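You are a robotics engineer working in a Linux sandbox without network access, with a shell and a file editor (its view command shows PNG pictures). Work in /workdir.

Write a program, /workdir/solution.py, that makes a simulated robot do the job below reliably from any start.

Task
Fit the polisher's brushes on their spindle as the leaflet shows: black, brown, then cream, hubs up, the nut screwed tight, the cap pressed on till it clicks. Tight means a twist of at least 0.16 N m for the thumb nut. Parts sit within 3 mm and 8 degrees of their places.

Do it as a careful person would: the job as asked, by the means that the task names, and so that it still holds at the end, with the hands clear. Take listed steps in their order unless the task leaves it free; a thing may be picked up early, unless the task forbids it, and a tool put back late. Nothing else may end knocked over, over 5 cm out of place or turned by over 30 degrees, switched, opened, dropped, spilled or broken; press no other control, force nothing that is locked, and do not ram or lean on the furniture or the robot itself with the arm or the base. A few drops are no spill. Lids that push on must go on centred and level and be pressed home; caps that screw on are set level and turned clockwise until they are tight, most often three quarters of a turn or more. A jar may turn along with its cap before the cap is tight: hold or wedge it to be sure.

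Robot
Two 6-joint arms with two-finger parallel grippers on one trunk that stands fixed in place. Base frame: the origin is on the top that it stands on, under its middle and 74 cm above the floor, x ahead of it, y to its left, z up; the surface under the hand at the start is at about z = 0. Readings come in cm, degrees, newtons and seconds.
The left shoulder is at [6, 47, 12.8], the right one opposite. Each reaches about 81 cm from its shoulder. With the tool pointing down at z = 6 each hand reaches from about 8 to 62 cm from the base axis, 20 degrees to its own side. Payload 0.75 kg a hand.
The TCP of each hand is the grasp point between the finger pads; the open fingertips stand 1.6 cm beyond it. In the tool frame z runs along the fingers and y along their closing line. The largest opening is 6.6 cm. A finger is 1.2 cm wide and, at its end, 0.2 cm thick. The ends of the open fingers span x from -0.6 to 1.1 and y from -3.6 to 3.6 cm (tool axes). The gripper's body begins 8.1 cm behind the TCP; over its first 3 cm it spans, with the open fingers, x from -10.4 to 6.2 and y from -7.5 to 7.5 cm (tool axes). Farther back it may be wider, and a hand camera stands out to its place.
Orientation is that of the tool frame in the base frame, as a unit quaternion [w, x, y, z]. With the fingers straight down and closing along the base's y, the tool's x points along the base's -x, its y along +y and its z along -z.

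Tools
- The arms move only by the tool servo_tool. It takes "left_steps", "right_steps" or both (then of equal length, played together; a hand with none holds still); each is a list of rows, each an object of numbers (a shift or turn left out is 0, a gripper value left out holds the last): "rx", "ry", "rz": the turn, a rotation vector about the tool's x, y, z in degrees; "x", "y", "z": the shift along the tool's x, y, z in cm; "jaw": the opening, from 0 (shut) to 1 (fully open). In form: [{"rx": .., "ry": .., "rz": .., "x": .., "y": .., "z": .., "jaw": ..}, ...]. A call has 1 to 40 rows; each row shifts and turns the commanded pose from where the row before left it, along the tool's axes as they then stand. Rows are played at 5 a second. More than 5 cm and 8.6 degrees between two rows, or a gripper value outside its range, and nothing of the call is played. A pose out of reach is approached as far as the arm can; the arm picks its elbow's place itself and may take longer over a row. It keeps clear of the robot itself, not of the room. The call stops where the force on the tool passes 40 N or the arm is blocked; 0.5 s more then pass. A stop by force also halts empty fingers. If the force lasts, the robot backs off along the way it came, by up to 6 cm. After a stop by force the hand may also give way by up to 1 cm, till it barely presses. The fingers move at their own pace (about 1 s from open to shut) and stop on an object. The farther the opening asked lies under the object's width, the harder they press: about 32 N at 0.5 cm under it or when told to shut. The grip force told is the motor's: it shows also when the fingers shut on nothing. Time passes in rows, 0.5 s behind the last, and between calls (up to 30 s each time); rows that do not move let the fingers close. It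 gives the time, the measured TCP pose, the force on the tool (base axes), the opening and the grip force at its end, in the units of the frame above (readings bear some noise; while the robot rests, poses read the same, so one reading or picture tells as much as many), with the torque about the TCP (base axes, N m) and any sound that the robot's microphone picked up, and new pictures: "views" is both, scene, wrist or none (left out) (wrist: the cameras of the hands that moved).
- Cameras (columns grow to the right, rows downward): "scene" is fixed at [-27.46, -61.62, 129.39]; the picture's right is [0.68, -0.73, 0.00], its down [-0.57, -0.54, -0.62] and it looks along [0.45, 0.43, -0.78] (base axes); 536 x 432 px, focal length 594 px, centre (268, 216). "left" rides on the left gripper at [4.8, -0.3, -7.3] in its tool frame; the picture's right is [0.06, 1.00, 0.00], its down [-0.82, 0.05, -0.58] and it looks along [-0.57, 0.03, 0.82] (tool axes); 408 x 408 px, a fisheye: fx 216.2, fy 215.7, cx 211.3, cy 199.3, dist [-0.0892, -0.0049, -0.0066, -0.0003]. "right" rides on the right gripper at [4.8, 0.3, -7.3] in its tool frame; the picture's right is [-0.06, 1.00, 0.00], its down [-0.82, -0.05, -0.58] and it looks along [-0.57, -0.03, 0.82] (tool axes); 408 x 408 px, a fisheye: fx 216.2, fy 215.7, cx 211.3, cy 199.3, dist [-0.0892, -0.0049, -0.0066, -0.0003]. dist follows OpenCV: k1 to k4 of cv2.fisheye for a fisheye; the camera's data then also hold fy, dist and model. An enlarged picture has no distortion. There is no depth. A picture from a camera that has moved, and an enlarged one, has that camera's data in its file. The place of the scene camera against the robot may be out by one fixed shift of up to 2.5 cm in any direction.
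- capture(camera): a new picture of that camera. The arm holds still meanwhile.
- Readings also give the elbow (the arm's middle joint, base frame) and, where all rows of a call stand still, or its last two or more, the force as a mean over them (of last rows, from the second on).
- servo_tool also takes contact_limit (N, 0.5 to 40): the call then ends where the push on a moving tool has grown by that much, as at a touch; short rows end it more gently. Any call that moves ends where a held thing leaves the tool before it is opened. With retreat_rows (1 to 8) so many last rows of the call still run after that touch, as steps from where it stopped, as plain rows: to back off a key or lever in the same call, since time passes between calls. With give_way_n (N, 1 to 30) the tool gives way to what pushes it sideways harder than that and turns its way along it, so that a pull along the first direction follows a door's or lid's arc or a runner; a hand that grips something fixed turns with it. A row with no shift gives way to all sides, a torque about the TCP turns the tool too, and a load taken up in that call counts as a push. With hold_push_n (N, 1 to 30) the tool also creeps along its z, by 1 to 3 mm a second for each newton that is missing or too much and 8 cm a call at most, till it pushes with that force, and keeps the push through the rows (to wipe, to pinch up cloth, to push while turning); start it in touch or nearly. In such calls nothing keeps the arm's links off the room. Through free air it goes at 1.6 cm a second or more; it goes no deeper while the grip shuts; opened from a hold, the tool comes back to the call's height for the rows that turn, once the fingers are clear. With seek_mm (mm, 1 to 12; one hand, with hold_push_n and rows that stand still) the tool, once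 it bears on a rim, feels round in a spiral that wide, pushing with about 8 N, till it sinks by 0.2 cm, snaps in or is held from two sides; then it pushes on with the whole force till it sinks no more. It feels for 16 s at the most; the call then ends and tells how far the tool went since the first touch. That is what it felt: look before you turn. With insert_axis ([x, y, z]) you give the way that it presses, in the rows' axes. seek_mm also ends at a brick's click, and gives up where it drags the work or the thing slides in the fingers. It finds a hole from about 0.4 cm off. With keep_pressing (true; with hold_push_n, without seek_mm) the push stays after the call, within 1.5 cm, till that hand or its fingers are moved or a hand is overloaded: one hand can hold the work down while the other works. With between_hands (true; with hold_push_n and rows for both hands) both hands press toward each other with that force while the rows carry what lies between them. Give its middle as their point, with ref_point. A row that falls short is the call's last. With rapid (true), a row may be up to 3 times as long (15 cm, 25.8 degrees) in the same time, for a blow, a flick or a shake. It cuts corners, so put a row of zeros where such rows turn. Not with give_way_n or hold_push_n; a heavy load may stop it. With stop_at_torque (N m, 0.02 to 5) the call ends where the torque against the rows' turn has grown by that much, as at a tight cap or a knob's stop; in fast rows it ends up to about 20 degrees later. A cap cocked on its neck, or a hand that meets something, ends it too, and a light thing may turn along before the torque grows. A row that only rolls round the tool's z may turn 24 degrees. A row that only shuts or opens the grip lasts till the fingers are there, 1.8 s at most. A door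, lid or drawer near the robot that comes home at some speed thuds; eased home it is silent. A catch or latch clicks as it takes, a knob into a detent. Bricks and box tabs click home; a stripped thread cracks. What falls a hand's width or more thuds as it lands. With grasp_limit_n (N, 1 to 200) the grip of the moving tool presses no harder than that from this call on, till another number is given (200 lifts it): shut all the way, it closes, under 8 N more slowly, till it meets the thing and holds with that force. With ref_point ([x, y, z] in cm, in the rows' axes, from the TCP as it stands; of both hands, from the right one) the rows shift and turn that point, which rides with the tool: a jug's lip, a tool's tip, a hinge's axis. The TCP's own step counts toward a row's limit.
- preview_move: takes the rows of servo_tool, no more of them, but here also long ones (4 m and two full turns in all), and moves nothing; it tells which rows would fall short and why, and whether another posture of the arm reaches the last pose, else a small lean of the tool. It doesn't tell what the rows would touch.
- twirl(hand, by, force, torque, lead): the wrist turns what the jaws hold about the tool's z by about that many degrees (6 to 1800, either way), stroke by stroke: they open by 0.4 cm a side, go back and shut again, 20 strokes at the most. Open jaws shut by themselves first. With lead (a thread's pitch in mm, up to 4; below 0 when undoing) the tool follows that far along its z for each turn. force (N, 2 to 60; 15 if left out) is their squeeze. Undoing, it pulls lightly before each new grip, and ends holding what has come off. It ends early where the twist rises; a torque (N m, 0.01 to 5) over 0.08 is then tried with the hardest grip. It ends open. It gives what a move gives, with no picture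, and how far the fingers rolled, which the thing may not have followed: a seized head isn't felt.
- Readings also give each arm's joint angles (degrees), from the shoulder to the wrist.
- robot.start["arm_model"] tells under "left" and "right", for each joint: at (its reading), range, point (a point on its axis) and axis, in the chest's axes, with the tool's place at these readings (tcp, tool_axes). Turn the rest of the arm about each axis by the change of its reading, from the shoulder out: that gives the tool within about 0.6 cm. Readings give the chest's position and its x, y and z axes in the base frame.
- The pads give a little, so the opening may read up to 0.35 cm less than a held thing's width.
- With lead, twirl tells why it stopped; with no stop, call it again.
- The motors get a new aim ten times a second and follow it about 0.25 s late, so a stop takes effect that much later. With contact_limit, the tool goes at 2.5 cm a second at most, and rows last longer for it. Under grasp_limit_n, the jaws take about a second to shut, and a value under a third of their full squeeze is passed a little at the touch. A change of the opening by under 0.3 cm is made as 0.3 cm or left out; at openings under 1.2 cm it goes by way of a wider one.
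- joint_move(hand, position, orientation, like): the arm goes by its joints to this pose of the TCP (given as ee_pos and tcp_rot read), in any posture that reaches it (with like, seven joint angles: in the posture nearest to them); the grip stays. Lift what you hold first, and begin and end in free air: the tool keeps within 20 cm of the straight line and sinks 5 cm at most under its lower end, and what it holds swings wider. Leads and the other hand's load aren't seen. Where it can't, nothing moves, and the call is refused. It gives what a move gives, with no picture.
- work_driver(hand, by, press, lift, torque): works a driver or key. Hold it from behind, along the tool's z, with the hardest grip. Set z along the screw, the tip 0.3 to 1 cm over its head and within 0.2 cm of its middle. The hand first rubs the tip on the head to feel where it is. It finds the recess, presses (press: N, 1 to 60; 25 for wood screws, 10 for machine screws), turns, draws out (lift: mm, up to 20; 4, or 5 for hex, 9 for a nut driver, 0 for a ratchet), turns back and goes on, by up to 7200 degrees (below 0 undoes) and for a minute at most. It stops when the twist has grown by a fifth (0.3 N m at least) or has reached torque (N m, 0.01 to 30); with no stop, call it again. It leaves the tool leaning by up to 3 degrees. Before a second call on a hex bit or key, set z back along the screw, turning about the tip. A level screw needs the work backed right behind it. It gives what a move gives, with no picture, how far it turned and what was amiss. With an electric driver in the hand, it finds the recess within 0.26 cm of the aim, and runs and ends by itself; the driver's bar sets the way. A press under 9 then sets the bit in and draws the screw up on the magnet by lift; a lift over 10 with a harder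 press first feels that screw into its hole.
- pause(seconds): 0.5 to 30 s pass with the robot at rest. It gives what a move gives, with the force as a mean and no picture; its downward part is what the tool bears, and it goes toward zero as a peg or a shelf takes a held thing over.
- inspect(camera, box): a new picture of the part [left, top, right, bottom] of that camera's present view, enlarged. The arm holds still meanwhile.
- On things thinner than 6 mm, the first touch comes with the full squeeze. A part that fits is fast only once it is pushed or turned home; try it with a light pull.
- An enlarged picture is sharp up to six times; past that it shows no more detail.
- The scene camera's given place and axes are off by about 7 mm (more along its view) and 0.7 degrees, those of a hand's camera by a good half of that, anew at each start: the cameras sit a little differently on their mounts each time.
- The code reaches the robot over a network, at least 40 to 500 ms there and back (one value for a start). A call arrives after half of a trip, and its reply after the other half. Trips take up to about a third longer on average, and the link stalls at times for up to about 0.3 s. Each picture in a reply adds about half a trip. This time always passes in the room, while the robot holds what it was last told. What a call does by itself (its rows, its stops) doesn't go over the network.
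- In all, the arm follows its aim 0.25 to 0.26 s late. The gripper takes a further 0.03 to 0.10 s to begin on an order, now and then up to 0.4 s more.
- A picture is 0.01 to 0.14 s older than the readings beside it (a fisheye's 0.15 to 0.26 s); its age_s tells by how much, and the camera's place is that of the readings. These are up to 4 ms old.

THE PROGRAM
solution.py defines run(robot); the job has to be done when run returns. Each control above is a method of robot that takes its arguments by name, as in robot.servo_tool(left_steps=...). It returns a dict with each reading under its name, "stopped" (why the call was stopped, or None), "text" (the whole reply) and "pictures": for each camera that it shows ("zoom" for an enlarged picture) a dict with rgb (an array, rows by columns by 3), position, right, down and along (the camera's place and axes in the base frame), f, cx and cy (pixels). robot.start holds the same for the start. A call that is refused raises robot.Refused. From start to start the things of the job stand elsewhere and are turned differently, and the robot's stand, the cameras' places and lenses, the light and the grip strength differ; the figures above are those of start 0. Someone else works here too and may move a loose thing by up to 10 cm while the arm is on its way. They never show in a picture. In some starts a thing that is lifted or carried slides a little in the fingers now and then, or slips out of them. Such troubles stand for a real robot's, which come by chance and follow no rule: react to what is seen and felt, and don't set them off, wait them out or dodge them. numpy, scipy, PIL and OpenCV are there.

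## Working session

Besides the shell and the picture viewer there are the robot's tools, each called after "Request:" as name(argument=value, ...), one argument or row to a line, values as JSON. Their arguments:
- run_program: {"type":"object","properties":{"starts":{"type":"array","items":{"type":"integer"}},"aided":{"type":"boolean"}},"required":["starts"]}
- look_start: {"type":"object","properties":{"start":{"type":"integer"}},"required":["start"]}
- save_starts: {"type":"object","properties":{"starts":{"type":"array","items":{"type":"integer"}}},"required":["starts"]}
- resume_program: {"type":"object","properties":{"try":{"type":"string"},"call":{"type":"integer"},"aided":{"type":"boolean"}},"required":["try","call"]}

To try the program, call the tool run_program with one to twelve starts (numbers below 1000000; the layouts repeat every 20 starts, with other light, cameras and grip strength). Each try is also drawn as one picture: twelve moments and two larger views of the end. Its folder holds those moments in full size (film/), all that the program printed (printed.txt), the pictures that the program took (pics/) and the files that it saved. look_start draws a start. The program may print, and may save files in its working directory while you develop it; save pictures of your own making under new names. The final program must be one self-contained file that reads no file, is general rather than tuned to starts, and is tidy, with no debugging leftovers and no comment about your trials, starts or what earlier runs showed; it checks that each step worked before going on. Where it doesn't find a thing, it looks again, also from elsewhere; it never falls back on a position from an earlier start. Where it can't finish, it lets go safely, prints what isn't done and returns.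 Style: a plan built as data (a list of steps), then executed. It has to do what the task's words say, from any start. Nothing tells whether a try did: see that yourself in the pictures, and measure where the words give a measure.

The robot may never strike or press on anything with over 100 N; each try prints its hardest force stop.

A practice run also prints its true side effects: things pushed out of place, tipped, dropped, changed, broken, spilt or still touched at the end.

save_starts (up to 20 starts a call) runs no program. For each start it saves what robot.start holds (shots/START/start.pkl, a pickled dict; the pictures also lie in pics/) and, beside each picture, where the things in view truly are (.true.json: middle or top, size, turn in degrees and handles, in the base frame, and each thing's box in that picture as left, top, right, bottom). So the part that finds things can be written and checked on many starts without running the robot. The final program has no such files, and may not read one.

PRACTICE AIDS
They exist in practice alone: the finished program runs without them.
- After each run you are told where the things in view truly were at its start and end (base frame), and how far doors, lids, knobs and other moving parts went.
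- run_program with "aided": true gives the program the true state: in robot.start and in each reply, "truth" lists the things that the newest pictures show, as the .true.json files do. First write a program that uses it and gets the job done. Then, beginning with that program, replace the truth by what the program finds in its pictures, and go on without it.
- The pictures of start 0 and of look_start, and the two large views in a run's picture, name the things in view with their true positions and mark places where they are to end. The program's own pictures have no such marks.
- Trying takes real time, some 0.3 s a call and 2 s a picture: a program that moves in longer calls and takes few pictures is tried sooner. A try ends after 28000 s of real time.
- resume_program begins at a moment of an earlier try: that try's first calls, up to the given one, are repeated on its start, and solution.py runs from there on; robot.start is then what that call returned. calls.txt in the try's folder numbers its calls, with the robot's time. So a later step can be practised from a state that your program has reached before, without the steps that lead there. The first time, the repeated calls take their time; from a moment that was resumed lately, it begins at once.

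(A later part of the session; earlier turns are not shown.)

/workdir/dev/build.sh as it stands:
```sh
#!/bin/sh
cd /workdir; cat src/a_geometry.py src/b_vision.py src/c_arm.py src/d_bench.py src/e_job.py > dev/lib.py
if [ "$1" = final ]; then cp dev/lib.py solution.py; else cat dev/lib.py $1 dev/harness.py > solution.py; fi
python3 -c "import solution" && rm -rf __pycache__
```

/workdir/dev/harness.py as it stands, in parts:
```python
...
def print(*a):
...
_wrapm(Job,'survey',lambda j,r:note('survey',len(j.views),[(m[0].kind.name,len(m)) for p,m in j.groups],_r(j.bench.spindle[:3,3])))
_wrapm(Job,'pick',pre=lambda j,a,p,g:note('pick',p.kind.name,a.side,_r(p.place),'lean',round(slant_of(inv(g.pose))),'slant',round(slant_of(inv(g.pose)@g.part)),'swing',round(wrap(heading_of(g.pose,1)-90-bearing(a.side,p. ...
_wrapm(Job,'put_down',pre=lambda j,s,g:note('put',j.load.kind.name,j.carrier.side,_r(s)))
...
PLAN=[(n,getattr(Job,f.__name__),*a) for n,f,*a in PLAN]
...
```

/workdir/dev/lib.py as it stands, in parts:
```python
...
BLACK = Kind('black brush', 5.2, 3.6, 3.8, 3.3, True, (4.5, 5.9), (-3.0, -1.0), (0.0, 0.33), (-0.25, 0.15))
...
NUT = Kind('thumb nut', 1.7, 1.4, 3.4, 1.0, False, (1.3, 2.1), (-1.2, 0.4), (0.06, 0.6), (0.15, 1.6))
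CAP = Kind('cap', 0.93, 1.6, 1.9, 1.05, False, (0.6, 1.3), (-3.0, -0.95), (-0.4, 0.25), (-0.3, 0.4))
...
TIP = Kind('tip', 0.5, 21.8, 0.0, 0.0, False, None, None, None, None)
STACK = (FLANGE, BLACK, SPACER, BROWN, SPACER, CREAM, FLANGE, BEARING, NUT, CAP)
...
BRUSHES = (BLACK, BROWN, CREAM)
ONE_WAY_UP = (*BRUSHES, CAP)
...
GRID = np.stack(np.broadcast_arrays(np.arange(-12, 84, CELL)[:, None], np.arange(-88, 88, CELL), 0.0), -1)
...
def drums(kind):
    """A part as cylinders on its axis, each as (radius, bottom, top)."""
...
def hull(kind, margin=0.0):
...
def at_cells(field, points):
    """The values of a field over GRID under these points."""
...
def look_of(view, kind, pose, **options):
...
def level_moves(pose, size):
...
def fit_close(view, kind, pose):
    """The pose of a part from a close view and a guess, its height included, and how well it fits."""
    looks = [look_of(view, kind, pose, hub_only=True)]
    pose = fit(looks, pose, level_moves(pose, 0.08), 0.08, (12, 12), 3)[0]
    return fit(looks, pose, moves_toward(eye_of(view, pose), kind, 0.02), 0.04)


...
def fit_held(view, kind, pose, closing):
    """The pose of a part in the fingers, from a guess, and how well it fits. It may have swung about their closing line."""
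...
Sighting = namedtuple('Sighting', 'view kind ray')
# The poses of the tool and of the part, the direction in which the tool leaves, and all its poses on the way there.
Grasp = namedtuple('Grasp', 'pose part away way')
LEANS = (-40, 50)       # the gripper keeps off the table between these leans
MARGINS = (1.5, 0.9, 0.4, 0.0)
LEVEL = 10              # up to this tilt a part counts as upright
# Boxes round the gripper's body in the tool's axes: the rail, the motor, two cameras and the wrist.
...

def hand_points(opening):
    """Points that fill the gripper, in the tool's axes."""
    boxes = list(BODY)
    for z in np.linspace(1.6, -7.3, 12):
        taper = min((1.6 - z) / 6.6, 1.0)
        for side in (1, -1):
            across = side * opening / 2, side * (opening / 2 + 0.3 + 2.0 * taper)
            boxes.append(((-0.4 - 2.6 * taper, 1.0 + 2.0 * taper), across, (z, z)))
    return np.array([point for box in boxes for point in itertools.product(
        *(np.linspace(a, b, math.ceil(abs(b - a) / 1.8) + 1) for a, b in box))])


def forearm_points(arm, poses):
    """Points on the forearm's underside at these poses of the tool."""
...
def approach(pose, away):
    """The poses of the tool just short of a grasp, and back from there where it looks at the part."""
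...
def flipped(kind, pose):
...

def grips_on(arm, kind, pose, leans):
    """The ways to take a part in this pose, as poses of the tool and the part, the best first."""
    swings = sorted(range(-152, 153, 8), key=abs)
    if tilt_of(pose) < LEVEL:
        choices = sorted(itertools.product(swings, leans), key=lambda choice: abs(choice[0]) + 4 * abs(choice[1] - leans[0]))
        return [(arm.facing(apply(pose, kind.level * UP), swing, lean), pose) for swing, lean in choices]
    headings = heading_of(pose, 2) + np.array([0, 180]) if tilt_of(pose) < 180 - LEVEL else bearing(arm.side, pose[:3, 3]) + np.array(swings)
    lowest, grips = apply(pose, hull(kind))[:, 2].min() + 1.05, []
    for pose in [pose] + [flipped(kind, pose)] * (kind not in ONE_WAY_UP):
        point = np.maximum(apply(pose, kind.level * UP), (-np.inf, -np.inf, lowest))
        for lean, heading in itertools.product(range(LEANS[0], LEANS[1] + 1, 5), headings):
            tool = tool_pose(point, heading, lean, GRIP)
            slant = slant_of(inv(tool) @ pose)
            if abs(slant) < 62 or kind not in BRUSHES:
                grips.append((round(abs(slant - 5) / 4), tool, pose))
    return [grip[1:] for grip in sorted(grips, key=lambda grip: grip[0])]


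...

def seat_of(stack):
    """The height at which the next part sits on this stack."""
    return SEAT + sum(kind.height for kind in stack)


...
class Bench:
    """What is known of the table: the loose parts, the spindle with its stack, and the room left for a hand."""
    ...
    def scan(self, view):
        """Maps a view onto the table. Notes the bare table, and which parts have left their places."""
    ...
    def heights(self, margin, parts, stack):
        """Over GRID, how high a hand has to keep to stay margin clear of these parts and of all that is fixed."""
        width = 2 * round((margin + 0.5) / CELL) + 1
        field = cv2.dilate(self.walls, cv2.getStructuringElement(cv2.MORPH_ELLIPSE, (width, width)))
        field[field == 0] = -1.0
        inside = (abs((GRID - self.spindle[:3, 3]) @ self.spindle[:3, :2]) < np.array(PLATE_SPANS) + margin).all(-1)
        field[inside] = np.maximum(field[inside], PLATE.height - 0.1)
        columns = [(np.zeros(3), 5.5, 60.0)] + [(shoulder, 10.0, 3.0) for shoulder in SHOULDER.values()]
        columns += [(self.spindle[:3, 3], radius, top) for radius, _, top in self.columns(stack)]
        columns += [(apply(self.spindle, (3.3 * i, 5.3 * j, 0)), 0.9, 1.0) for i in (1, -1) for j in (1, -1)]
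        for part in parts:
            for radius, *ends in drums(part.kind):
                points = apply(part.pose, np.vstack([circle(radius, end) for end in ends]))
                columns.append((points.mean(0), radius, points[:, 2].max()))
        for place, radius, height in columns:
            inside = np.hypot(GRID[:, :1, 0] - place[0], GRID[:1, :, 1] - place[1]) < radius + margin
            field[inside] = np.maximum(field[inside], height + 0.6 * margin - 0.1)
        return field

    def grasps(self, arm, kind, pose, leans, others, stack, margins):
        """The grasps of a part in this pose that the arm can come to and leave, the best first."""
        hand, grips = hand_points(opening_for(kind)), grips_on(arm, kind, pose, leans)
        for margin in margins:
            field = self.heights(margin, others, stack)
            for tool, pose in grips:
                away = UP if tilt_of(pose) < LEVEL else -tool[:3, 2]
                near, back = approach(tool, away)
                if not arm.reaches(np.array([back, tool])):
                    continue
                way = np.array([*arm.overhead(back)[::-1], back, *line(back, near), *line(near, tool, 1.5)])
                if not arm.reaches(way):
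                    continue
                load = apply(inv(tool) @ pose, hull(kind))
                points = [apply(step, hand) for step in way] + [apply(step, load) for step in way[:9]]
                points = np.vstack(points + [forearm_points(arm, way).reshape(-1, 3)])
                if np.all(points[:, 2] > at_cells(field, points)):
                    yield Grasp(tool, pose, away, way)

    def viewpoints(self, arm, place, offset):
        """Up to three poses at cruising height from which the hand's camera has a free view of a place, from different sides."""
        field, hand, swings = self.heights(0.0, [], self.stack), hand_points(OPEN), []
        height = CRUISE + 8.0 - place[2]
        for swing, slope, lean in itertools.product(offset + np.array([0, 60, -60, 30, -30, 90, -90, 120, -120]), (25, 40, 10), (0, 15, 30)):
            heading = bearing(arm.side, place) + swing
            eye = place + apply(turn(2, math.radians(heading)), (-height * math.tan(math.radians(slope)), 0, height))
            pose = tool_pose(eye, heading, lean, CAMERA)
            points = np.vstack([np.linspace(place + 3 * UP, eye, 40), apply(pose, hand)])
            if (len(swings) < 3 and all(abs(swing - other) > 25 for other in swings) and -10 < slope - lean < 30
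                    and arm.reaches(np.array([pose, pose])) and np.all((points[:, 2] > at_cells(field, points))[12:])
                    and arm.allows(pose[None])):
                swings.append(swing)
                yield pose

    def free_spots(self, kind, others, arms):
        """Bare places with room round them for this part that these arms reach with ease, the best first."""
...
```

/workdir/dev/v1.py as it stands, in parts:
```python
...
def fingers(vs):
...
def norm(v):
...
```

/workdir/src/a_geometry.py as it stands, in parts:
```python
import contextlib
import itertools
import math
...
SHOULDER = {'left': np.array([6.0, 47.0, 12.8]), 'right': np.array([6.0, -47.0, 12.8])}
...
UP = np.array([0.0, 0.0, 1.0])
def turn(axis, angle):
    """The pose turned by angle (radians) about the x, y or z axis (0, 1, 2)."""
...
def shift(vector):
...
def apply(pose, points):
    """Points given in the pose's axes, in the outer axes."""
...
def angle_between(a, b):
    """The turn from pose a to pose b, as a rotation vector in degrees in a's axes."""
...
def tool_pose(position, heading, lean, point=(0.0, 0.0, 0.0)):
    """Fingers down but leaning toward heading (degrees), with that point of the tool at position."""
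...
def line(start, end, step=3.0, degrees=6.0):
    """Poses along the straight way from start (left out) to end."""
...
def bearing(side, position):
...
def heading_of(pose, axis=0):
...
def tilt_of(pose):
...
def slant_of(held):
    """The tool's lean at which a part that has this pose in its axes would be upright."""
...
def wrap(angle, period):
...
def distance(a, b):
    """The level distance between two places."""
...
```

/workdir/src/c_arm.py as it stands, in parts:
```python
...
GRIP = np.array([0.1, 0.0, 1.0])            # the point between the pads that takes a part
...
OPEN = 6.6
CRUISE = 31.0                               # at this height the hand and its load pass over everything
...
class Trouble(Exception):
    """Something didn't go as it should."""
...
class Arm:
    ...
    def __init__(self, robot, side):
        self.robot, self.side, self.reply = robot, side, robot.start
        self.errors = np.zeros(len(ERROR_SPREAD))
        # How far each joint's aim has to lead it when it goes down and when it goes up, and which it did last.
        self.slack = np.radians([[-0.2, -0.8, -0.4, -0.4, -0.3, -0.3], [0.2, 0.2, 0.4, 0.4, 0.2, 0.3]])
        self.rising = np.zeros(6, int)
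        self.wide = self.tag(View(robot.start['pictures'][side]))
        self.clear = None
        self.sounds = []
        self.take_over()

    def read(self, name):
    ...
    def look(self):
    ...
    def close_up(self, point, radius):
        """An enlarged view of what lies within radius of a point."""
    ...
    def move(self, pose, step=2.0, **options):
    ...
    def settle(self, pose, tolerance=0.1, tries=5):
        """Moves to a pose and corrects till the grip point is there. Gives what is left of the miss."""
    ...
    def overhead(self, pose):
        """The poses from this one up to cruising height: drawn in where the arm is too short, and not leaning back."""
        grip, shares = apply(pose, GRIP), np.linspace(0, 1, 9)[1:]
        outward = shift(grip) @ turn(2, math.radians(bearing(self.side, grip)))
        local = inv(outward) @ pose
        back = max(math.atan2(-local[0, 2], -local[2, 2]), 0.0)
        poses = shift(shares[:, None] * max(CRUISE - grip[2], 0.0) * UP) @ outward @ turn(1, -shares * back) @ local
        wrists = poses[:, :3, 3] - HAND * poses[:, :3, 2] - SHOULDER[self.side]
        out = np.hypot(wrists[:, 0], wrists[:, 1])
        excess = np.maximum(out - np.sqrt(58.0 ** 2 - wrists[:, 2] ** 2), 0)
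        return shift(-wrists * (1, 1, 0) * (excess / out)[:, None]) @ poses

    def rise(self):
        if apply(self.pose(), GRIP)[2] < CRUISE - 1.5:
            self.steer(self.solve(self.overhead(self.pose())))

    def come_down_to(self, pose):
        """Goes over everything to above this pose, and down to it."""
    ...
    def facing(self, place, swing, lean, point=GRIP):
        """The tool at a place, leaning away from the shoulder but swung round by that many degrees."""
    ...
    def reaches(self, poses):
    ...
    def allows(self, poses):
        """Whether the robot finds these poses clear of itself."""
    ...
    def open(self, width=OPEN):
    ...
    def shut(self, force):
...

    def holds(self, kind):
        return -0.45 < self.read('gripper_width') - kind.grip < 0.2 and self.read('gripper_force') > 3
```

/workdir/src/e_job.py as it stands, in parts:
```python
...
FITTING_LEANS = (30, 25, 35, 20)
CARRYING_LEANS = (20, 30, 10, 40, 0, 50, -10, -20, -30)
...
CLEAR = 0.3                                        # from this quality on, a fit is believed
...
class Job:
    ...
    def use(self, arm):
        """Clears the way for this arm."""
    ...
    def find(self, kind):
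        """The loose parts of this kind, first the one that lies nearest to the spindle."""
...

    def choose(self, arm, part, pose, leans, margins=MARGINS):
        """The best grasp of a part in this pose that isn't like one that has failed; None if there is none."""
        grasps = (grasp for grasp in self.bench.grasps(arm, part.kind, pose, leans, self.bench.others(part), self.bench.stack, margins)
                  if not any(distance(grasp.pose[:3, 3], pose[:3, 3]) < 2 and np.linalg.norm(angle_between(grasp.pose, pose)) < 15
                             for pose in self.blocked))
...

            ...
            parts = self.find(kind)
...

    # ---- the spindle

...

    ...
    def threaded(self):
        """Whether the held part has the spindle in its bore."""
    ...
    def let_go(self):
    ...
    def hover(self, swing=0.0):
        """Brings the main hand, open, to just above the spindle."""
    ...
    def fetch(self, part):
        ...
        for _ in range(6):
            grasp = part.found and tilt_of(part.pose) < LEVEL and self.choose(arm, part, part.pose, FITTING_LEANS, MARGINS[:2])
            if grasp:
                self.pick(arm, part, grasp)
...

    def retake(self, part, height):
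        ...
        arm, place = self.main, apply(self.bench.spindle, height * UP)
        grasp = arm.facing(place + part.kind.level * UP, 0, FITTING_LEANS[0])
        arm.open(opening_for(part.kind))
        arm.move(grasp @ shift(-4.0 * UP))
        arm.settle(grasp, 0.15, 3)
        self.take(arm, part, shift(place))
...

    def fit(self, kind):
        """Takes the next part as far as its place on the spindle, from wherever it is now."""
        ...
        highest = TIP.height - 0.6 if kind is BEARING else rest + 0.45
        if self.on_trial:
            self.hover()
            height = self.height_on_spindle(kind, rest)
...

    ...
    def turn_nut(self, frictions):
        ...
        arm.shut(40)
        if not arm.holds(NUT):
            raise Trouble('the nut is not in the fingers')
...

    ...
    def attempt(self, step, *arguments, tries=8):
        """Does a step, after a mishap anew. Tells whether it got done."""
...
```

View /workdir/dev/s.png

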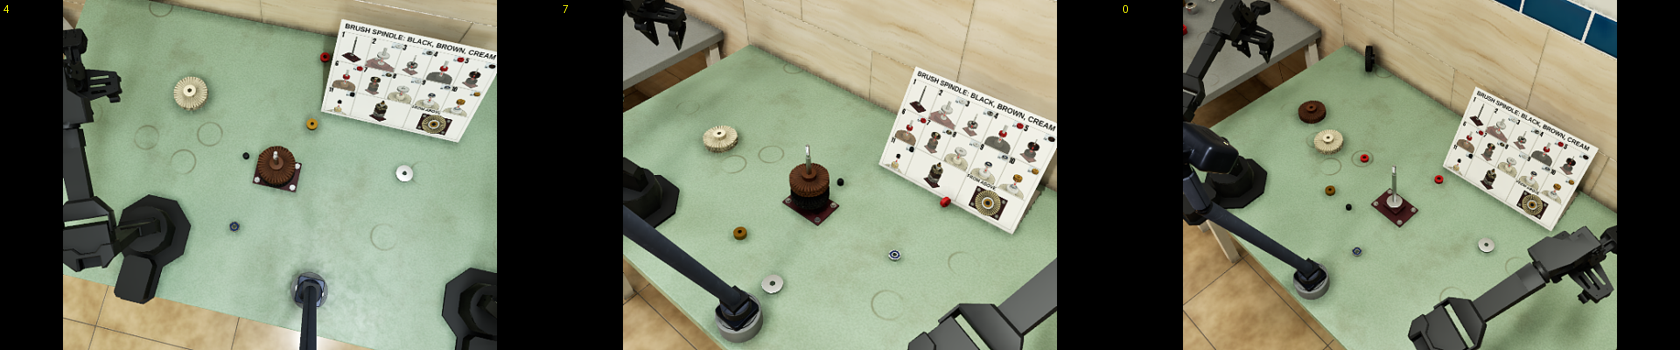

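```bash
cd /workdir && rm -rf bak/src6 && cp -r src bak/src6 && python3 - <<'E'
p='src/d_bench.py'; s=open(p).read()
s=s.replace('''LEVEL = 10 ''','''SWINGS = sorted(range(-152, 153, 8), key=abs)
LEVEL = 10 ''')
i=s.index("def grips_on("); j=s.index("def seat_of(")
s=s[:i]+'''def by_faces(held):
    """Whether a part with this pose in the tool's axes has its faces, not its sides, toward the fingers."""
    return abs(held[1, 2]) > 0.7


def width_of(kind, held):
    return drums(kind)[0][2] if by_faces(held) else kind.grip


def opening_for(kind, held=np.eye(4)):
    return min(width_of(kind, held) + (2.0 if by_faces(held) else 1.6), OPEN)


def face_point(kind, inward):
    """Where, in its own axes, a disc is taken by its faces when the fingers point this way."""
    radius, _, thickness = drums(kind)[0]
    return thickness / 2 * UP - max(radius - 1.7, 0.6) * inward * (1, 1, 0) / np.linalg.norm(inward[:2])


def gripped(kind, held):
    """The pose in the tool's axes that a part takes once the fingers have shut on it."""
    if not by_faces(held):
        return shift((0.0, -apply(held, kind.level * UP)[1], 0.0)) @ held
    square = turn(0, -math.copysign(math.pi / 2, held[1, 2]))
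    return shift(GRIP) @ square @ shift(-face_point(kind, square[2, :3]))


def side_grips(kind, pose, headings):
    """The ways to take a fallen part by its sides, as (rank, the tool's pose, the part's)."""
    lowest = apply(pose, hull(kind))[:, 2].min() + 1.05
    for pose in [pose] + [flipped(kind, pose)] * (kind not in ONE_WAY_UP):
        point = np.maximum(apply(pose, kind.level * UP), (-np.inf, -np.inf, lowest))
        for lean, heading in itertools.product(range(LEANS[0], LEANS[1] + 1, 5), headings):
            tool = tool_pose(point, heading, lean, GRIP)
            slant = slant_of(inv(tool) @ pose)
            if abs(slant) < 62 or kind not in BRUSHES:
                yield round(abs(slant - 5) / 4), tool, pose


def face_grips(kind, pose):
    """The ways to take a fallen disc by its faces, as (rank, the tool's pose, the part's)."""
    for heading, lean, roll in itertools.product(heading_of(pose, 2) + np.arange(0, 360, 10), range(-40, 56, 5), (0, 1, -1)):
        tool = tool_pose(0 * UP, heading, lean) @ turn(2, roll * math.pi / 2)
        axes = pose[:3, :3].T @ tool[:3, :3]
        if abs(axes[2, 0]) < 0.08 and abs(axes[2, 1]) > 0.8:
            place = apply(pose, face_point(kind, axes[:, 2]))
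            yield 14 + 10 * abs(axes[2, 2]) + abs(lean - 20) / 20, shift(place) @ tool @ shift(-GRIP), pose


def grips_on(arm, kind, pose, leans):
    """The ways to take a part in this pose, as poses of the tool and the part, the best first."""
    if tilt_of(pose) < LEVEL:
        choices = sorted(itertools.product(SWINGS, leans), key=lambda choice: abs(choice[0]) + 4 * abs(choice[1] - leans[0]))
        return [(arm.facing(apply(pose, kind.level * UP), swing, lean), pose) for swing, lean in choices]
    if tilt_of(pose) < 180 - LEVEL:
        headings = heading_of(pose, 2) + np.array([0, 180])
    else:
        headings = bearing(arm.side, pose[:3, 3]) + np.array(SWINGS)
    grips = [*side_grips(kind, pose, headings), *(face_grips(kind, pose) if kind is not CAP else ())]
    return [grip[1:] for grip in sorted(grips, key=lambda grip: grip[0])]


def resting(kind, held, spot, heading):
    """The tool's pose that has a held part on the table at spot, as nearly upright as the gripper can lean."""
    if by_faces(held):
        pose = tool_pose(spot, heading, LEANS[1]) @ turn(2, math.copysign(math.pi / 2, held[1, 2]))
    else:
        pose = tool_pose(spot, heading, np.clip(slant_of(held), *LEANS))
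    points = apply(pose @ held, hull(kind))
    lowest = min(points[:, 2].min(), apply(pose, hand_points(opening_for(kind, held)))[:, 2].min())
    return shift((spot - points.mean(0)) * (1, 1, 0) - lowest * UP) @ pose


'''+s[j:]
s=s.replace('''def hand_points(opening):''','''@functools.lru_cache
def hand_points(opening):''')
s=s.replace("field[field == 0] = -1.0","field[field == 0] = -0.3")
i=s.index("    def grasps(self"); j=s.index("    def viewpoints(")
s=s[:i]+'''    def grasps(self, arm, kind, grips, others, stack, margins):
        """Of these grips on a part, the ones that the arm can come to and leave, those with the widest margin first."""
        for margin in margins:
            field = self.heights(margin, others, stack)
            for tool, pose in grips:
                away = UP if tilt_of(pose) < LEVEL else -tool[:3, 2]
                near, back = approach(tool, away)
                if not arm.reaches(np.array([back, tool])):
                    continue
                way = np.array([*arm.overhead(back)[::-1], back, *line(back, near), *line(near, tool, 1.5)])
                if not arm.reaches(way):
                    continue
                held = gripped(kind, inv(tool) @ pose)
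                hand, load = hand_points(opening_for(kind, held)), apply(held, hull(kind))
                points = [apply(step, hand) for step in way] + [apply(step, load) for step in way[:9]]
                points = np.vstack(points + [forearm_points(arm, way).reshape(-1, 3)])
                if np.all(points[:, 2] > at_cells(field, points)):
                    yield Grasp(tool, pose, held, away, way)

'''+s[j:]
s=s.replace('''# The poses of the tool and of the part, the direction in which the tool leaves, and all its poses on the way there.
Grasp = namedtuple('Grasp', 'pose part away way')''','''# The poses of the tool, of the part, and of the part in the shut fingers; the direction in which the tool leaves,
# and all its poses on the way there.
Grasp = namedtuple('Grasp', 'pose part held away way')''')
open(p,'w').write(s)

p='src/a_geometry.py'; s=open(p).read()
s=s.replace("import itertools","import functools\nimport itertools",1)
open(p,'w').write(s)

p='src/b_vision.py'; s=open(p).read()
s=s.replace("    looks = [look_of(view, kind, pose, hub_only=True)]\n    pose = fit(looks, pose, level_moves(pose, 0.08)","    looks = [look_of(view, kind, pose, hub_only=pose[2, 2] > 0.9)]\n    pose = fit(looks, pose, level_moves(pose, 0.08)")
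open(p,'w').write(s)

p='src/c_arm.py'; s=open(p).read()
s=s.replace('''    def holds(self, kind):
        return -0.45 < self.read('gripper_width') - kind.grip < 0.2''','''    def holds(self, width):
        return -0.45 < self.read('gripper_width') - width < 0.2''')
s=s.replace("        self.clear = None\n","        self.clear = None\n        self.cruise = CRUISE\n")
s=s.replace("max(CRUISE - grip[2], 0.0)","max(self.cruise - grip[2], 0.0)").replace("[2] < CRUISE - 1.5","[2] < self.cruise - 1.5")
open(p,'w').write(s)

p='src/e_job.py'; s=open(p).read()
i=s.index("    def choose(self"); j=s.index("    # ---- the spindle")
s=s[:i]+'''    def choose(self, arm, part, grips, margins=MARGINS):
        """The best grasp among these grips that isn't like one that has failed; None if there is none."""
        grips = [(tool, pose) for tool, pose in grips if not any(
            distance(tool[:3, 3], other[:3, 3]) < 2 and np.linalg.norm(angle_between(tool, other)) < 15 for other in self.blocked)]
        grasps = self.bench.grasps(arm, part.kind, grips, self.bench.others(part), self.bench.stack, margins)
        return next((grasp for grasp in itertools.islice(grasps, 12) if arm.allows(grasp.way)), None)

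    def pick(self, arm, part, grasp):
        kind, (near, back) = part.kind, approach(grasp.pose, grasp.away)
        self.use(arm)
        arm.open(opening_for(kind, grasp.held))
        arm.come_down_to(back)
        self.bench.scan(arm.look())
        if tilt_of(grasp.part) < LEVEL:
            view = arm.close_up(apply(grasp.part, (kind.height - 0.5) * UP), kind.grip / 2 + 1.6)
        else:
            view = arm.close_up(apply(grasp.part, kind.height / 2 * UP), kind.radius + 1.6)
        pose, quality = fit_close(view, kind, grasp.part)
        if not part.found or quality < 1.3 * CLEAR:
            part.found = False
            raise Trouble(f'the {kind.name} is not where it was')
        goal = shift(pose[:3, 3] - grasp.part[:3, 3]) @ grasp.pose
        part.pose, part.found = pose, False
        self.blocked.append(goal)
        try:
            arm.move(approach(goal, grasp.away)[0])
            arm.settle(shift(grasp.away) @ goal, 0.15, 3)
            if arm.settle(goal, 0.2, 2) > 0.45:
                raise Trouble(f'the fingers did not get down round the {kind.name}')
            self.blocked.pop()
            self.take(arm, part, pose)
        except Trouble:
            arm.open(opening_for(kind, grasp.held))
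            raise
        finally:
            arm.move(near, 1.0)
            arm.move(back)
        if by_faces(self.held):
            arm.shut(30)
            arm.cruise = CRUISE + kind.radius
        self.check_hold()

    def take(self, arm, part, pose):
        """Shuts the fingers on a part; on its faces only lightly, as it has yet to swing in line with them."""
        faces = by_faces(inv(arm.pose()) @ pose)
        arm.shut(8 if faces else 15 if part.kind is CAP else 30)
        self.carrier, self.load, self.held = arm, part, gripped(part.kind, inv(arm.pose()) @ pose)
        if not faces:
            self.check_hold()

    def holding(self):
        return self.carrier.holds(width_of(self.load.kind, self.held))

    def check_hold(self):
        if not self.holding():
            raise Trouble(f'the {self.load.kind.name} is not in the fingers')

    def held_pose(self):
        return self.carrier.pose() @ self.held

    def measure_held(self):
        """Looks how the part lies in the fingers. Tells whether it was seen clearly."""
        arm, kind = self.carrier, self.load.kind
        self.check_hold()
        view = arm.close_up(apply(self.held_pose(), (kind.height - 0.4) * UP), kind.grip / 2 + 1.0)
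        pose, quality = fit_held(view, kind, self.held_pose(), arm.pose()[:3, 1])
        if quality > 1.3 * CLEAR:
            self.held = inv(arm.pose()) @ pose
        return quality > 1.3 * CLEAR

    def release(self):
        self.carrier.open(opening_for(self.load.kind, self.held))
        self.carrier.cruise = CRUISE
        self.carrier = self.load = None

    def put_down(self, spot, grasp):
        """Sets the held part on the table, as nearly upright as the gripper can lean."""
        arm, part, goal = self.carrier, self.load, shift(0.5 * UP) @ grasp.pose
        arm.come_down_to(approach(grasp.pose, grasp.away)[1])
        if not by_faces(self.held) and self.measure_held():
            goal = resting(part.kind, self.held, spot, heading_of(grasp.pose, 1) - 90)
        arm.move(shift(2.5 * UP) @ goal)
        arm.settle(shift(0.8 * UP) @ goal, 0.2, 2)
        arm.move(goal, 0.5, free=False)
        self.check_hold()
        part.pose, part.found = shift(spot), tilt_of(self.held_pose()) < LEVEL
        self.release()
        for pose in approach(goal, grasp.away):
            arm.move(pose)

    def spots_for(self, arm, part, held):
        """Where this arm can put a part down, and how: within the main hand's reach if that can be done."""
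        bench, kind, others = self.bench, part.kind, self.bench.others(part)
        for taker in (self.main, arm):
            for spot in bench.free_spots(kind, others, (arm, taker))[:40]:
                if any(bench.grasps(taker, kind, grips_on(taker, kind, shift(spot), FITTING_LEANS[:1]), others, STACK, (1.2,))):
                    tools = [resting(kind, held, spot, bearing(arm.side, spot) + swing) for swing in SWINGS]
                    release = self.choose(arm, part, [(tool, tool @ held) for tool in tools], MARGINS[:2])
                    if release:
                        yield spot, release

    def free_hand(self):
        """After a mishap, lets go of what a hand still holds: on the spindle if it is there, else on the table."""
        arm, part = self.carrier, self.load
        if arm is None:
            return
        if self.threaded():
            return self.let_go()
        if self.holding():
            for spot, release in self.spots_for(arm, part, self.held):
                return self.put_down(spot, release)
            raise Trouble(f'there is no room to put the {part.kind.name} down')
        part.pose = self.held_pose()
        if distance(part.place, self.bench.spindle[:3, 3]) < 4 and part.pose[2, 3] > TIP.height - 1:
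            self.on_trial = part
        self.release()

    def relocate(self, part):
        """Moves a part to where the main hand can take it, or at least out of the stack's way, and rights it if need be."""
        def awkwardness(choice):
            arm, grasp = choice
            return tilt_of(resting(part.kind, grasp.held, 0 * UP, 0) @ grasp.held) - 10 * (arm is self.main)

        choices = [(arm, self.choose(arm, part, grips_on(arm, part.kind, part.pose, CARRYING_LEANS))) for arm in self.arms]
        for arm, grasp in sorted((choice for choice in choices if choice[1]), key=awkwardness):
            for spot, release in self.spots_for(arm, part, grasp.held):
                self.pick(arm, part, grasp)
                return self.put_down(spot, release)
        part.found = False
        raise Trouble(f'no hand can get at the {part.kind.name}')

    def arrange(self):
        """Moves aside the parts that the growing stack would hem in."""
        bench = self.bench
        for index, kind in list(enumerate(STACK))[2:]:
            parts = self.find(kind)
            part = parts[min(STACK[:index].count(kind), len(parts) - 1)]
            others = [other for other in bench.others(part) if other.kind in STACK[index:]]
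            grips = grips_on(self.main, kind, part.pose, FITTING_LEANS)
            if (distance(part.place, bench.spindle[:3, 3]) < 14 + kind.radius
                    and not any(bench.grasps(self.main, kind, grips, others, STACK[:index], MARGINS[1:2]))):
                self.relocate(part)

'''+s[j:]
s=s.replace('''            grasp = part.found and tilt_of(part.pose) < LEVEL and self.choose(arm, part, part.pose, FITTING_LEANS, MARGINS[:2])
''','''            upright = part.found and tilt_of(part.pose) < LEVEL
            grasp = upright and self.choose(arm, part, grips_on(arm, kind, part.pose, FITTING_LEANS), MARGINS[:2])
''')
s=s.replace("if not arm.holds(NUT):","if not arm.holds(NUT.grip):")
s=s.replace('''        grasp = arm.facing(place + part.kind.level * UP, 0, FITTING_LEANS[0])
''','''        grasp = arm.facing(place + part.kind.level * UP, 0, FITTING_LEANS[0])
        if height + part.kind.level < TIP.height - 10:
            raise Trouble(f'the {part.kind.name} is stuck too low on the spindle')
''')
s=s.replace('''        if self.on_trial:
            self.hover()''','''        if self.on_trial and self.on_trial.kind is kind:
            self.hover()''')
open(p,'w').write(s)
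p='dev/harness.py'; s=open(p).read()
s=s.replace("'swing',round(wrap(heading_of(g.pose,1)-90-bearing(a.side,p.place),360))))","'swing',round(wrap(heading_of(g.pose,2 if by_faces(g.held) else 1)-90*(not by_faces(g.held))-bearing(a.side,p.place),360)),'FACES'*int(by_faces(g.held))))")
open(p,'w').write(s)
E
sh dev/build.sh; cat > dev/t_face.py <<'E'
import sys,pickle,time; exec(open('dev/lib.py').read())
np.set_printoptions(precision=2,suppress=True,linewidth=200)
class A(Arm):
    def __init__(s,side): s.side=side; s.errors=np.zeros(15); s.cruise=CRUISE
b=Bench(); b.spindle=shift((30.8,6,0)); b.walls=np.zeros(GRID.shape[:2],np.float32); b.walls[GRID[...,0]>62]=27; b.bare[:]=True
arms=[A('left'),A('right')]
for side in (1,-1):
    h=gripped(BLACK,turn(0,side*math.pi/2)); print(h[:3,2],h[:3,3],tilt_of(resting(BLACK,h,0*UP,0)@h))
def ok(a,k,P):
    g=next(b.grasps(a,k,grips_on(a,k,P,(20,)),[],STACK[:3],MARGINS[:1]),None); return g
t=time.time()
for x in range(54,4,-8):
    row=''
    for y in range(48,-49,-8):
        P=shift((x,y,3.6))@turn(1,math.pi); c=''
        for a in arms:
            g=ok(a,BLACK,P); c+=a.side[0] if g else '.'
        rel=''
        for sg in (1,-1):
            h=gripped(BLACK,turn(0,sg*math.pi/2)); a=arms[0]; spot=np.array([x,y,0.])
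            tools=[resting(BLACK,h,spot,bearing(a.side,spot)+sw) for sw in SWINGS]
            rel+='+' if any(b.grasps(a,BLACK,[(T,T@h) for T in tools],[],STACK[:3],MARGINS[:1])) else '-'
        row+=' '+c+rel
    print(x,row)
print(time.time()-t)
E
python3 dev/t_face.py
```

```text
[ 0. -1.  0.] [0.1  1.13 4.55] 40.00000000000001
[0. 1. 0.] [ 0.1  -1.13  4.55] 40.00000000000001
54  l.++ l.++ l.++ l.++ lr++ lr+- lr++ lr++ lr-- .r-- .r-- .r-- .r--
46  l.++ l.++ l.++ l.++ lr++ lr+- lr++ lr++ lr++ .r-- .r-- .r-- .r--
38  l.++ l.++ l.++ l.++ l.++ l.+- .r-- lr++ lr++ lr++ .r-- .r-- .r--
30  l.++ l.++ l.++ l.++ l.++ ..-- .r-- .r-- lr-+ lr++ .r-- .r-- .r--
22  l.++ l.++ l.++ l.++ l.++ l.++ .r-- .r-- .r-+ lr++ .r-- .r-- .r--
14  ..++ l.++ lr++ l.++ l.++ lr++ .r+- .r+- lr+- lr++ lr-- .r-- ..--
6  ..++ ..++ l.++ lr++ l.++ l.++ .r-- .r-- .r+- lr+- .r-- ..-- ..--
32.384427309036255
```

```bash
cd /workdir && cat > dev/x_resume.py <<'E'

# ---- dev experiment: carry on from a moment at which DONE parts are on the spindle and the next is lost
def run(robot):
    st = dict(robot.pause(seconds=0.5)); st['pictures'] = {s: robot.capture(camera=s)['pictures'][s] for s in SHOULDER}
    robot.start = st
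    job = Job(robot); b = job.bench
    job.attempt(Job.survey)
    b.stack = list(STACK[:DONE]); b.loose = b.loose[DONE:]
    job.attempt(Job.locate_tip)
    for p in b.loose:
        if p.kind is STACK[DONE] and (not p.found or STACK[DONE:].count(p.kind) == 1): p.found = False
    for name, *step in PLAN[3 + DONE + (DONE > 7) + (DONE > 8):][:STEPS]:
        if not job.attempt(*step, tries=4): print('Not done', name); break
    job.attempt(Job.withdraw)
E
cp dev/x_resume.py dev/x_tmp.py; echo "DONE, STEPS = 1, 1" >> dev/x_tmp.py; sh dev/build.sh dev/x_tmp.py; sed -n 120,126p runs/028_start13/calls.txt; sed -n 494,500p runs/028_start6/calls.txt; sed -n 272,278p runs/028_start7/calls.txt
```

```text
120 206.8 s servo_tool
121 208.6 s pause
122 208.8 s capture
123 211.6 s pause
124 211.8 s capture
125 213.0 s servo_tool
126 214.2 s servo_tool
494 882.4 s servo_tool
495 883.8 s servo_tool
496 885.5 s pause
497 885.8 s capture
498 888.7 s pause
499 888.9 s capture
500 890.2 s servo_tool
272 395.6 s pause
273 395.7 s capture
274 398.3 s pause
275 398.4 s capture
276 399.4 s servo_tool
277 401.9 s servo_tool
278 403.0 s servo_tool
```

Request:
resume_program(
  try="028_start13",
  call=124,
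  aided=true,
)

```text
start 13: the program ran to its end; ended at 735 s after 312 calls; force stops 0; side effects: none; picture: runs/029_start13/film.png
truly, at the start (base frame, cm): brush flange middle [42.6, -0.2, 0.5], turned -53.0 degrees; wheel brush middle [43.2, 16.4, 1.8], turned -74.0 degrees; spacer ring middle [30.3, 37.1, 0.6], turned -7.0 degrees; wheel brush middle [36.0, -27.8, 1.8], turned -83.0 degrees; spacer ring middle [22.2, -5.1, 0.6], turned 3.0 degrees; wheel brush middle [47.9, 36.6, 1.8], turned -21.0 degrees; brush flange middle [29.6, -9.8, 0.5], turned -53.0 degrees; ball bearing middle [14.9, -12.1, 0.5], turned -126.0 degrees; thumb nut middle [7.7, -5.1, 0.7], turned -103.0 degrees; end cap middle [28.3, -2.2, 0.8], turned 177.0 degrees; leaflet middle [63.8, -29.9, 13.3], turned -83.0 degrees
truly, at the end (base frame, cm): brush flange middle [30.8, 6.0, 3.5], turned -28.0 degrees; wheel brush middle [30.8, 6.0, 5.7], turned -27.0 degrees; spacer ring middle [30.3, 37.1, 0.6], turned -7.0 degrees; wheel brush middle [36.0, -27.8, 1.8], turned -83.0 degrees; spacer ring middle [22.2, -5.1, 0.6], turned 3.0 degrees; wheel brush middle [47.9, 36.6, 1.8], turned -21.0 degrees; brush flange middle [29.6, -9.8, 0.5], turned -53.0 degrees; ball bearing middle [14.9, -12.1, 0.5], turned -126.0 degrees; thumb nut middle [7.7, -5.1, 0.7], turned -103.0 degrees; end cap middle [14.5, 8.1, 0.8], turned 168.0 degrees
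82 Mishap: the spindle's tip was not seen clearly.
94 Mishap: the spindle's tip was not seen clearly.
144 Mishap: stopped in row 4 (left hand): the held thing left the tool; the commanded pose is now the measured one.
223 Mishap: the black brush lies askew in the fingers.
cpu 42 calls 312
```

```bash
cd /workdir; ls; ls runs | tail -20; cat runs/029_start13/notes.txt | cut -c1-260 | head -100; wc -l src/*.py
```

```text
bak
dev
pics
runs
shots
solution.py
src
start0
027_start12
027_start13
027_start14
027_start16
027_start17
027_start18
027_start19
027_start2
027_start3
027_start8
027_start9
028_start0
028_start10
028_start13
028_start16
028_start18
028_start4
028_start6
028_start7
029_start13
[3]     relax [35.87  5.35 31.47]
[4]     relax [ 32.79 -56.02  33.38]
[5] tour left 7 ['flange', 'black brush', 'spacer', 'brown brush', 'spacer', 'cream brush', 'flange', 'bearing', 'thumb nut', 'cap']
[20] tour right 7 ['flange', 'black brush', 'spacer', 'brown brush', 'spacer', 'cream brush', 'flange', 'bearing', 'thumb nut', 'cap']
[36] tour left 7 ['flange', 'black brush', 'spacer', 'brown brush', 'spacer', 'cream brush', 'flange', 'bearing', 'thumb nut', 'cap']
[52] tour right 7 ['flange', 'black brush', 'spacer', 'brown brush', 'spacer', 'cream brush', 'flange', 'bearing', 'thumb nut', 'cap']
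[69] survey 28 [('flange', 9), ('black brush', 8), ('brown brush', 13), ('cream brush', 6), ('spacer', 12), ('spacer', 10), ('bearing', 15), ('thumb nut', 14), ('cap', 9), ('spindle', 5)] [32.06  5.94  0.  ]
[82]   tip [30.72  6.21 21.8 ] q 0.25
[82]   tip [30.34  5.59 21.8 ] q 0.54
[82]   tip [30.36  5.65 21.8 ] q 0.58
[82]   tip [30.56  5.57 21.8 ] q 0.22
[82]   tip [30.72  6.72 21.8 ] q 0.22
[82] PRINT Mishap: the spindle's tip was not seen clearly.
[94]   tip [30.47  6.25 21.8 ] q 0.21
[94]   tip [30.39  5.62 21.8 ] q 0.58
[94]   tip [30.53  5.5  21.8 ] q 0.19
[94]   tip [30.39  7.26 21.8 ] q 0.21
[94]   tip [30.69  5.85 21.8 ] q 0.19
[94] PRINT Mishap: the spindle's tip was not seen clearly.
[106]   tip [30.48  5.69 21.8 ] q 0.22
[106]   tip [30.38  5.51 21.8 ] q 0.53
[106]   tip [30.39  5.63 21.8 ] q 0.54
[106]   tip [30.36  5.68 21.8 ] q 0.58
[106]   tip [30.5   5.62 21.8 ] q 0.19
[106]   tip [30.25  5.44 21.8 ] q 0.49
[106]   tip [30.34  5.51 21.8 ] q 0.53
[106]   tip [30.35  5.62 21.8 ] q 0.54
[106]   tip [30.35  5.66 21.8 ] q 0.58
[106]   tip [30.3   5.76 21.8 ] q 0.6
[106] spindle [30.3   5.66  0.  ] 88.2 left 48.0 [array([ 0.51, -0.22,  0.03, -2.95,  0.93, -3.7 ,  0.15,  0.11, -0.  ,  0.01,  0.28, -0.06,  0.11, -0.45, -0.14]), array([ 0.11,  0.19,  0.12, -1.53,  1.77,  0.23, -0.15, -0.11,  0.  , -0.52, -0.42,  0.15,  0.06
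[117]   strangers 3 [(array([42.85,  5.69]), np.float64(4.4), ['black brush']), (array([30.39, 11.35]), np.float64(3.5), ['black brush']), (array([29.98,  0.11]), np.float64(3.5), ['black brush'])]
[127]   fallen black brush [42.85  5.69  0.  ] 4.37 3 -> [42.61  5.94  1.8 ] tilt 180.0 head 0 q 0.6 ([43.0, 6.3, 1.8], -101.0, 180)
[130] pick black brush left [42.61  5.94  0.  ] lean 0 slant 180 swing -82 FACES
[134]   close black brush [42.61  5.94  3.6 ] -> [42.36  5.68  3.36] tilt 180.0 q 0.63 ([43.0, 6.3, 1.8], -101.0, 180)
[138]     settle 0.12
[139]     settle 0.19
[140]   take 3.62 4.9 in tool [0.1  2.17 4.55] [ 8.3 -3.5  0.3]
[141]    ! servo_tool stopped in row 4 (left hand): the held thing left the tool; the commanded pose is now the measured one None 
[143]    AFTERDROP [('wheel brush', [42.8, 5.9, 1.8], -98.0, 180)]
[143]     relax [46.11  9.95  3.73]
[144] PRINT Mishap: stopped in row 4 (left hand): the held thing left the tool; the commanded pose is now the measured one.
[156]   strangers 3 [(array([42.48,  4.89]), np.float64(4.4), ['black brush'])]
[166]   fallen black brush [42.48  4.89  0.  ] 4.37 3 -> [42.09  5.36  1.8 ] tilt 180.0 head 0 q 0.55 ([42.5, 5.7, 1.8], -95.0, 180)
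[169] pick black brush left [42.09  5.36  0.  ] lean 0 slant 180 swing -81 FACES
[173]   close black brush [42.09  5.36  3.6 ] -> [42.    5.2   3.42] tilt 180.0 q 0.47 ([42.5, 5.7, 1.8], -95.0, 180)
[175]     settle 0.13
[176]     settle 0.08
[177]   take 3.44 7.2 in tool [0.1  2.17 4.55] [ 5.5 -3.7 -0.4]
[180] put black brush left [38. 24.  0.]
[184]     settle 0.19
[199]   strangers 3 [(array([39.57, 23.83]), np.float64(4.1), ['black brush']), (array([30.5 , 11.48]), np.float64(3.4), ['black brush'])]
[209]   fallen black brush [39.57 23.83  0.  ] 4.11 3 -> [39.64 23.86  1.8 ] tilt 0.0 head 0 q 0.59 ([39.8, 24.2, 1.8], -53.0, 0)
[210] pick black brush left [39.64 23.86  0.  ] lean 30 slant 30 swing 0 
[214]   close black brush [39.64 23.86  0.  ] -> [39.42 24.05  0.27] tilt 0.0 q 0.45 ([39.8, 24.2, 1.8], -53.0, 0)
[216]     settle 0.02
[217]     settle 0.07
[218]   take 3.68 32.7 in tool [ 0.05 -0.    1.02] [-1.3  0.4  4.7]
[223]   held black brush d [-0.67  1.01  0.38] at [29.85  6.59 23.74] tilt 29.7 yaw 37.4 q 0.26 ([31.2, 5.9, 25.0], -79.0, 1)
[223] PRINT Mishap: the black brush lies askew in the fingers.
[224] put black brush left [38. 24.  0.]
[227]   held black brush d [ 0.18  0.04 -0.16] at [36.33 25.55  7.36] tilt 0.9 yaw 33.0 q 0.56 ([36.6, 25.8, 9.0], -55.0, 0)
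[229]     settle 0.13
[237]   height black brush 3.9 -> 4.84 q 0.11 ([38.3, 24.2, 1.8], -55.0, 0)
[238]   height black brush 19.35 -> 18.13 q 0.06 ([38.3, 24.2, 1.8], -55.0, 0)
[239] pick black brush left [38. 24.  0.] lean 30 slant 30 swing 0 
[244]   close black brush [38. 24.  0.] -> [37.99 24.    0.19] tilt 0.0 q 0.51 ([38.3, 24.2, 1.8], -55.0, 0)
[247]     settle 0.1
[248]     settle 0.12
[249]   take 3.68 33.1 in tool [0.08 0.   0.91] [-0.5  1.4  4.5]
[254]   held black brush d [ 0.21  0.01 -0.04] at [30.57  5.5  23.51] tilt 0.1 yaw 9.7 q 0.56 ([31.1, 5.9, 25.3], -79.0, 0)
[259]     settle 0.05
[262]   sink 21.5 0.0 [0. 0.] True [ 0.08 -0.04 21.24] [ 1.7 -4.7  1.8]
[263]   sink 21.1 0 [0 0] True [ 0.07 -0.02 21.06] [ 2.5 -4.9  0.6]
[264]   held black brush d [-0.06 -0.02 -0.01] at [30.26  5.56 21.05] tilt 0.1 yaw 26.6 q 0.59 ([30.8, 5.9, 22.8], -61.0, 0)
[271]   sink 17.35 0 [0 0] False [-0.01  0.04 17.86] [-2.1  5.9 11.6]
[274]   sink 17.35 3 [0 0] False [-0.01  0.04 17.86] [-3.2  6.8  9.4]
[277]   sink 17.35 -3 [0 0] False [ 0.11  0.05 17.93] [-0.4  1.5 14.6]
[280]   sink 17.35 7 [0 0] False [ 0.06  0.07 17.86] [-2.9  8.3 14.2]
[283]   sink 17.35 -7 [0 0] False [ 0.07  0.06 17.86] [-1.5  3.7 13.7]
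[286]   sink 17.35 11 [0 0] False [ 0.02  0.08 17.85] [ 0.1  1.1 14.4]
[289]   sink 17.35 -11 [0 0] False [ 0.1   0.05 17.87] [ 1.1 -1.4 14.2]
[292]   sink 17.35 15 [0 0] False [ 0.03  0.07 17.84] [-0.2  2.3 16. ]
[295]   sink 17.35 -15 [0 0] False [ 0.1   0.04 17.85] [-1.6  4.6  9.3]
[298]   sink 17.35 20 [0 0] False [ 0.01  0.1  17.84] [-1.   1.1 15. ]
[301]   sink 17.35 -20 [0 0] False [ 0.12  0.02 17.85] [-3.1  6.   9.6]
[303]   sink 17.35 25 [0 0] True [-0.02  0.05 17.26] [-1.2  0.2  6. ]
[304]     relax [30.24  5.64 11.53] swing 45 [-1.5  2.6  3.7] [ 0.11 -0.03  0.11]
[308]   height black brush 3.9 -> 3.74 q 0.46 ([30.8, 6.0, 5.7], -27.0, 0)
  135 src/a_geometry.py
  324 src/b_vision.py
  201 src/c_arm.py
  347 src/d_bench.py
  563 src/e_job.py
 1570 total
```

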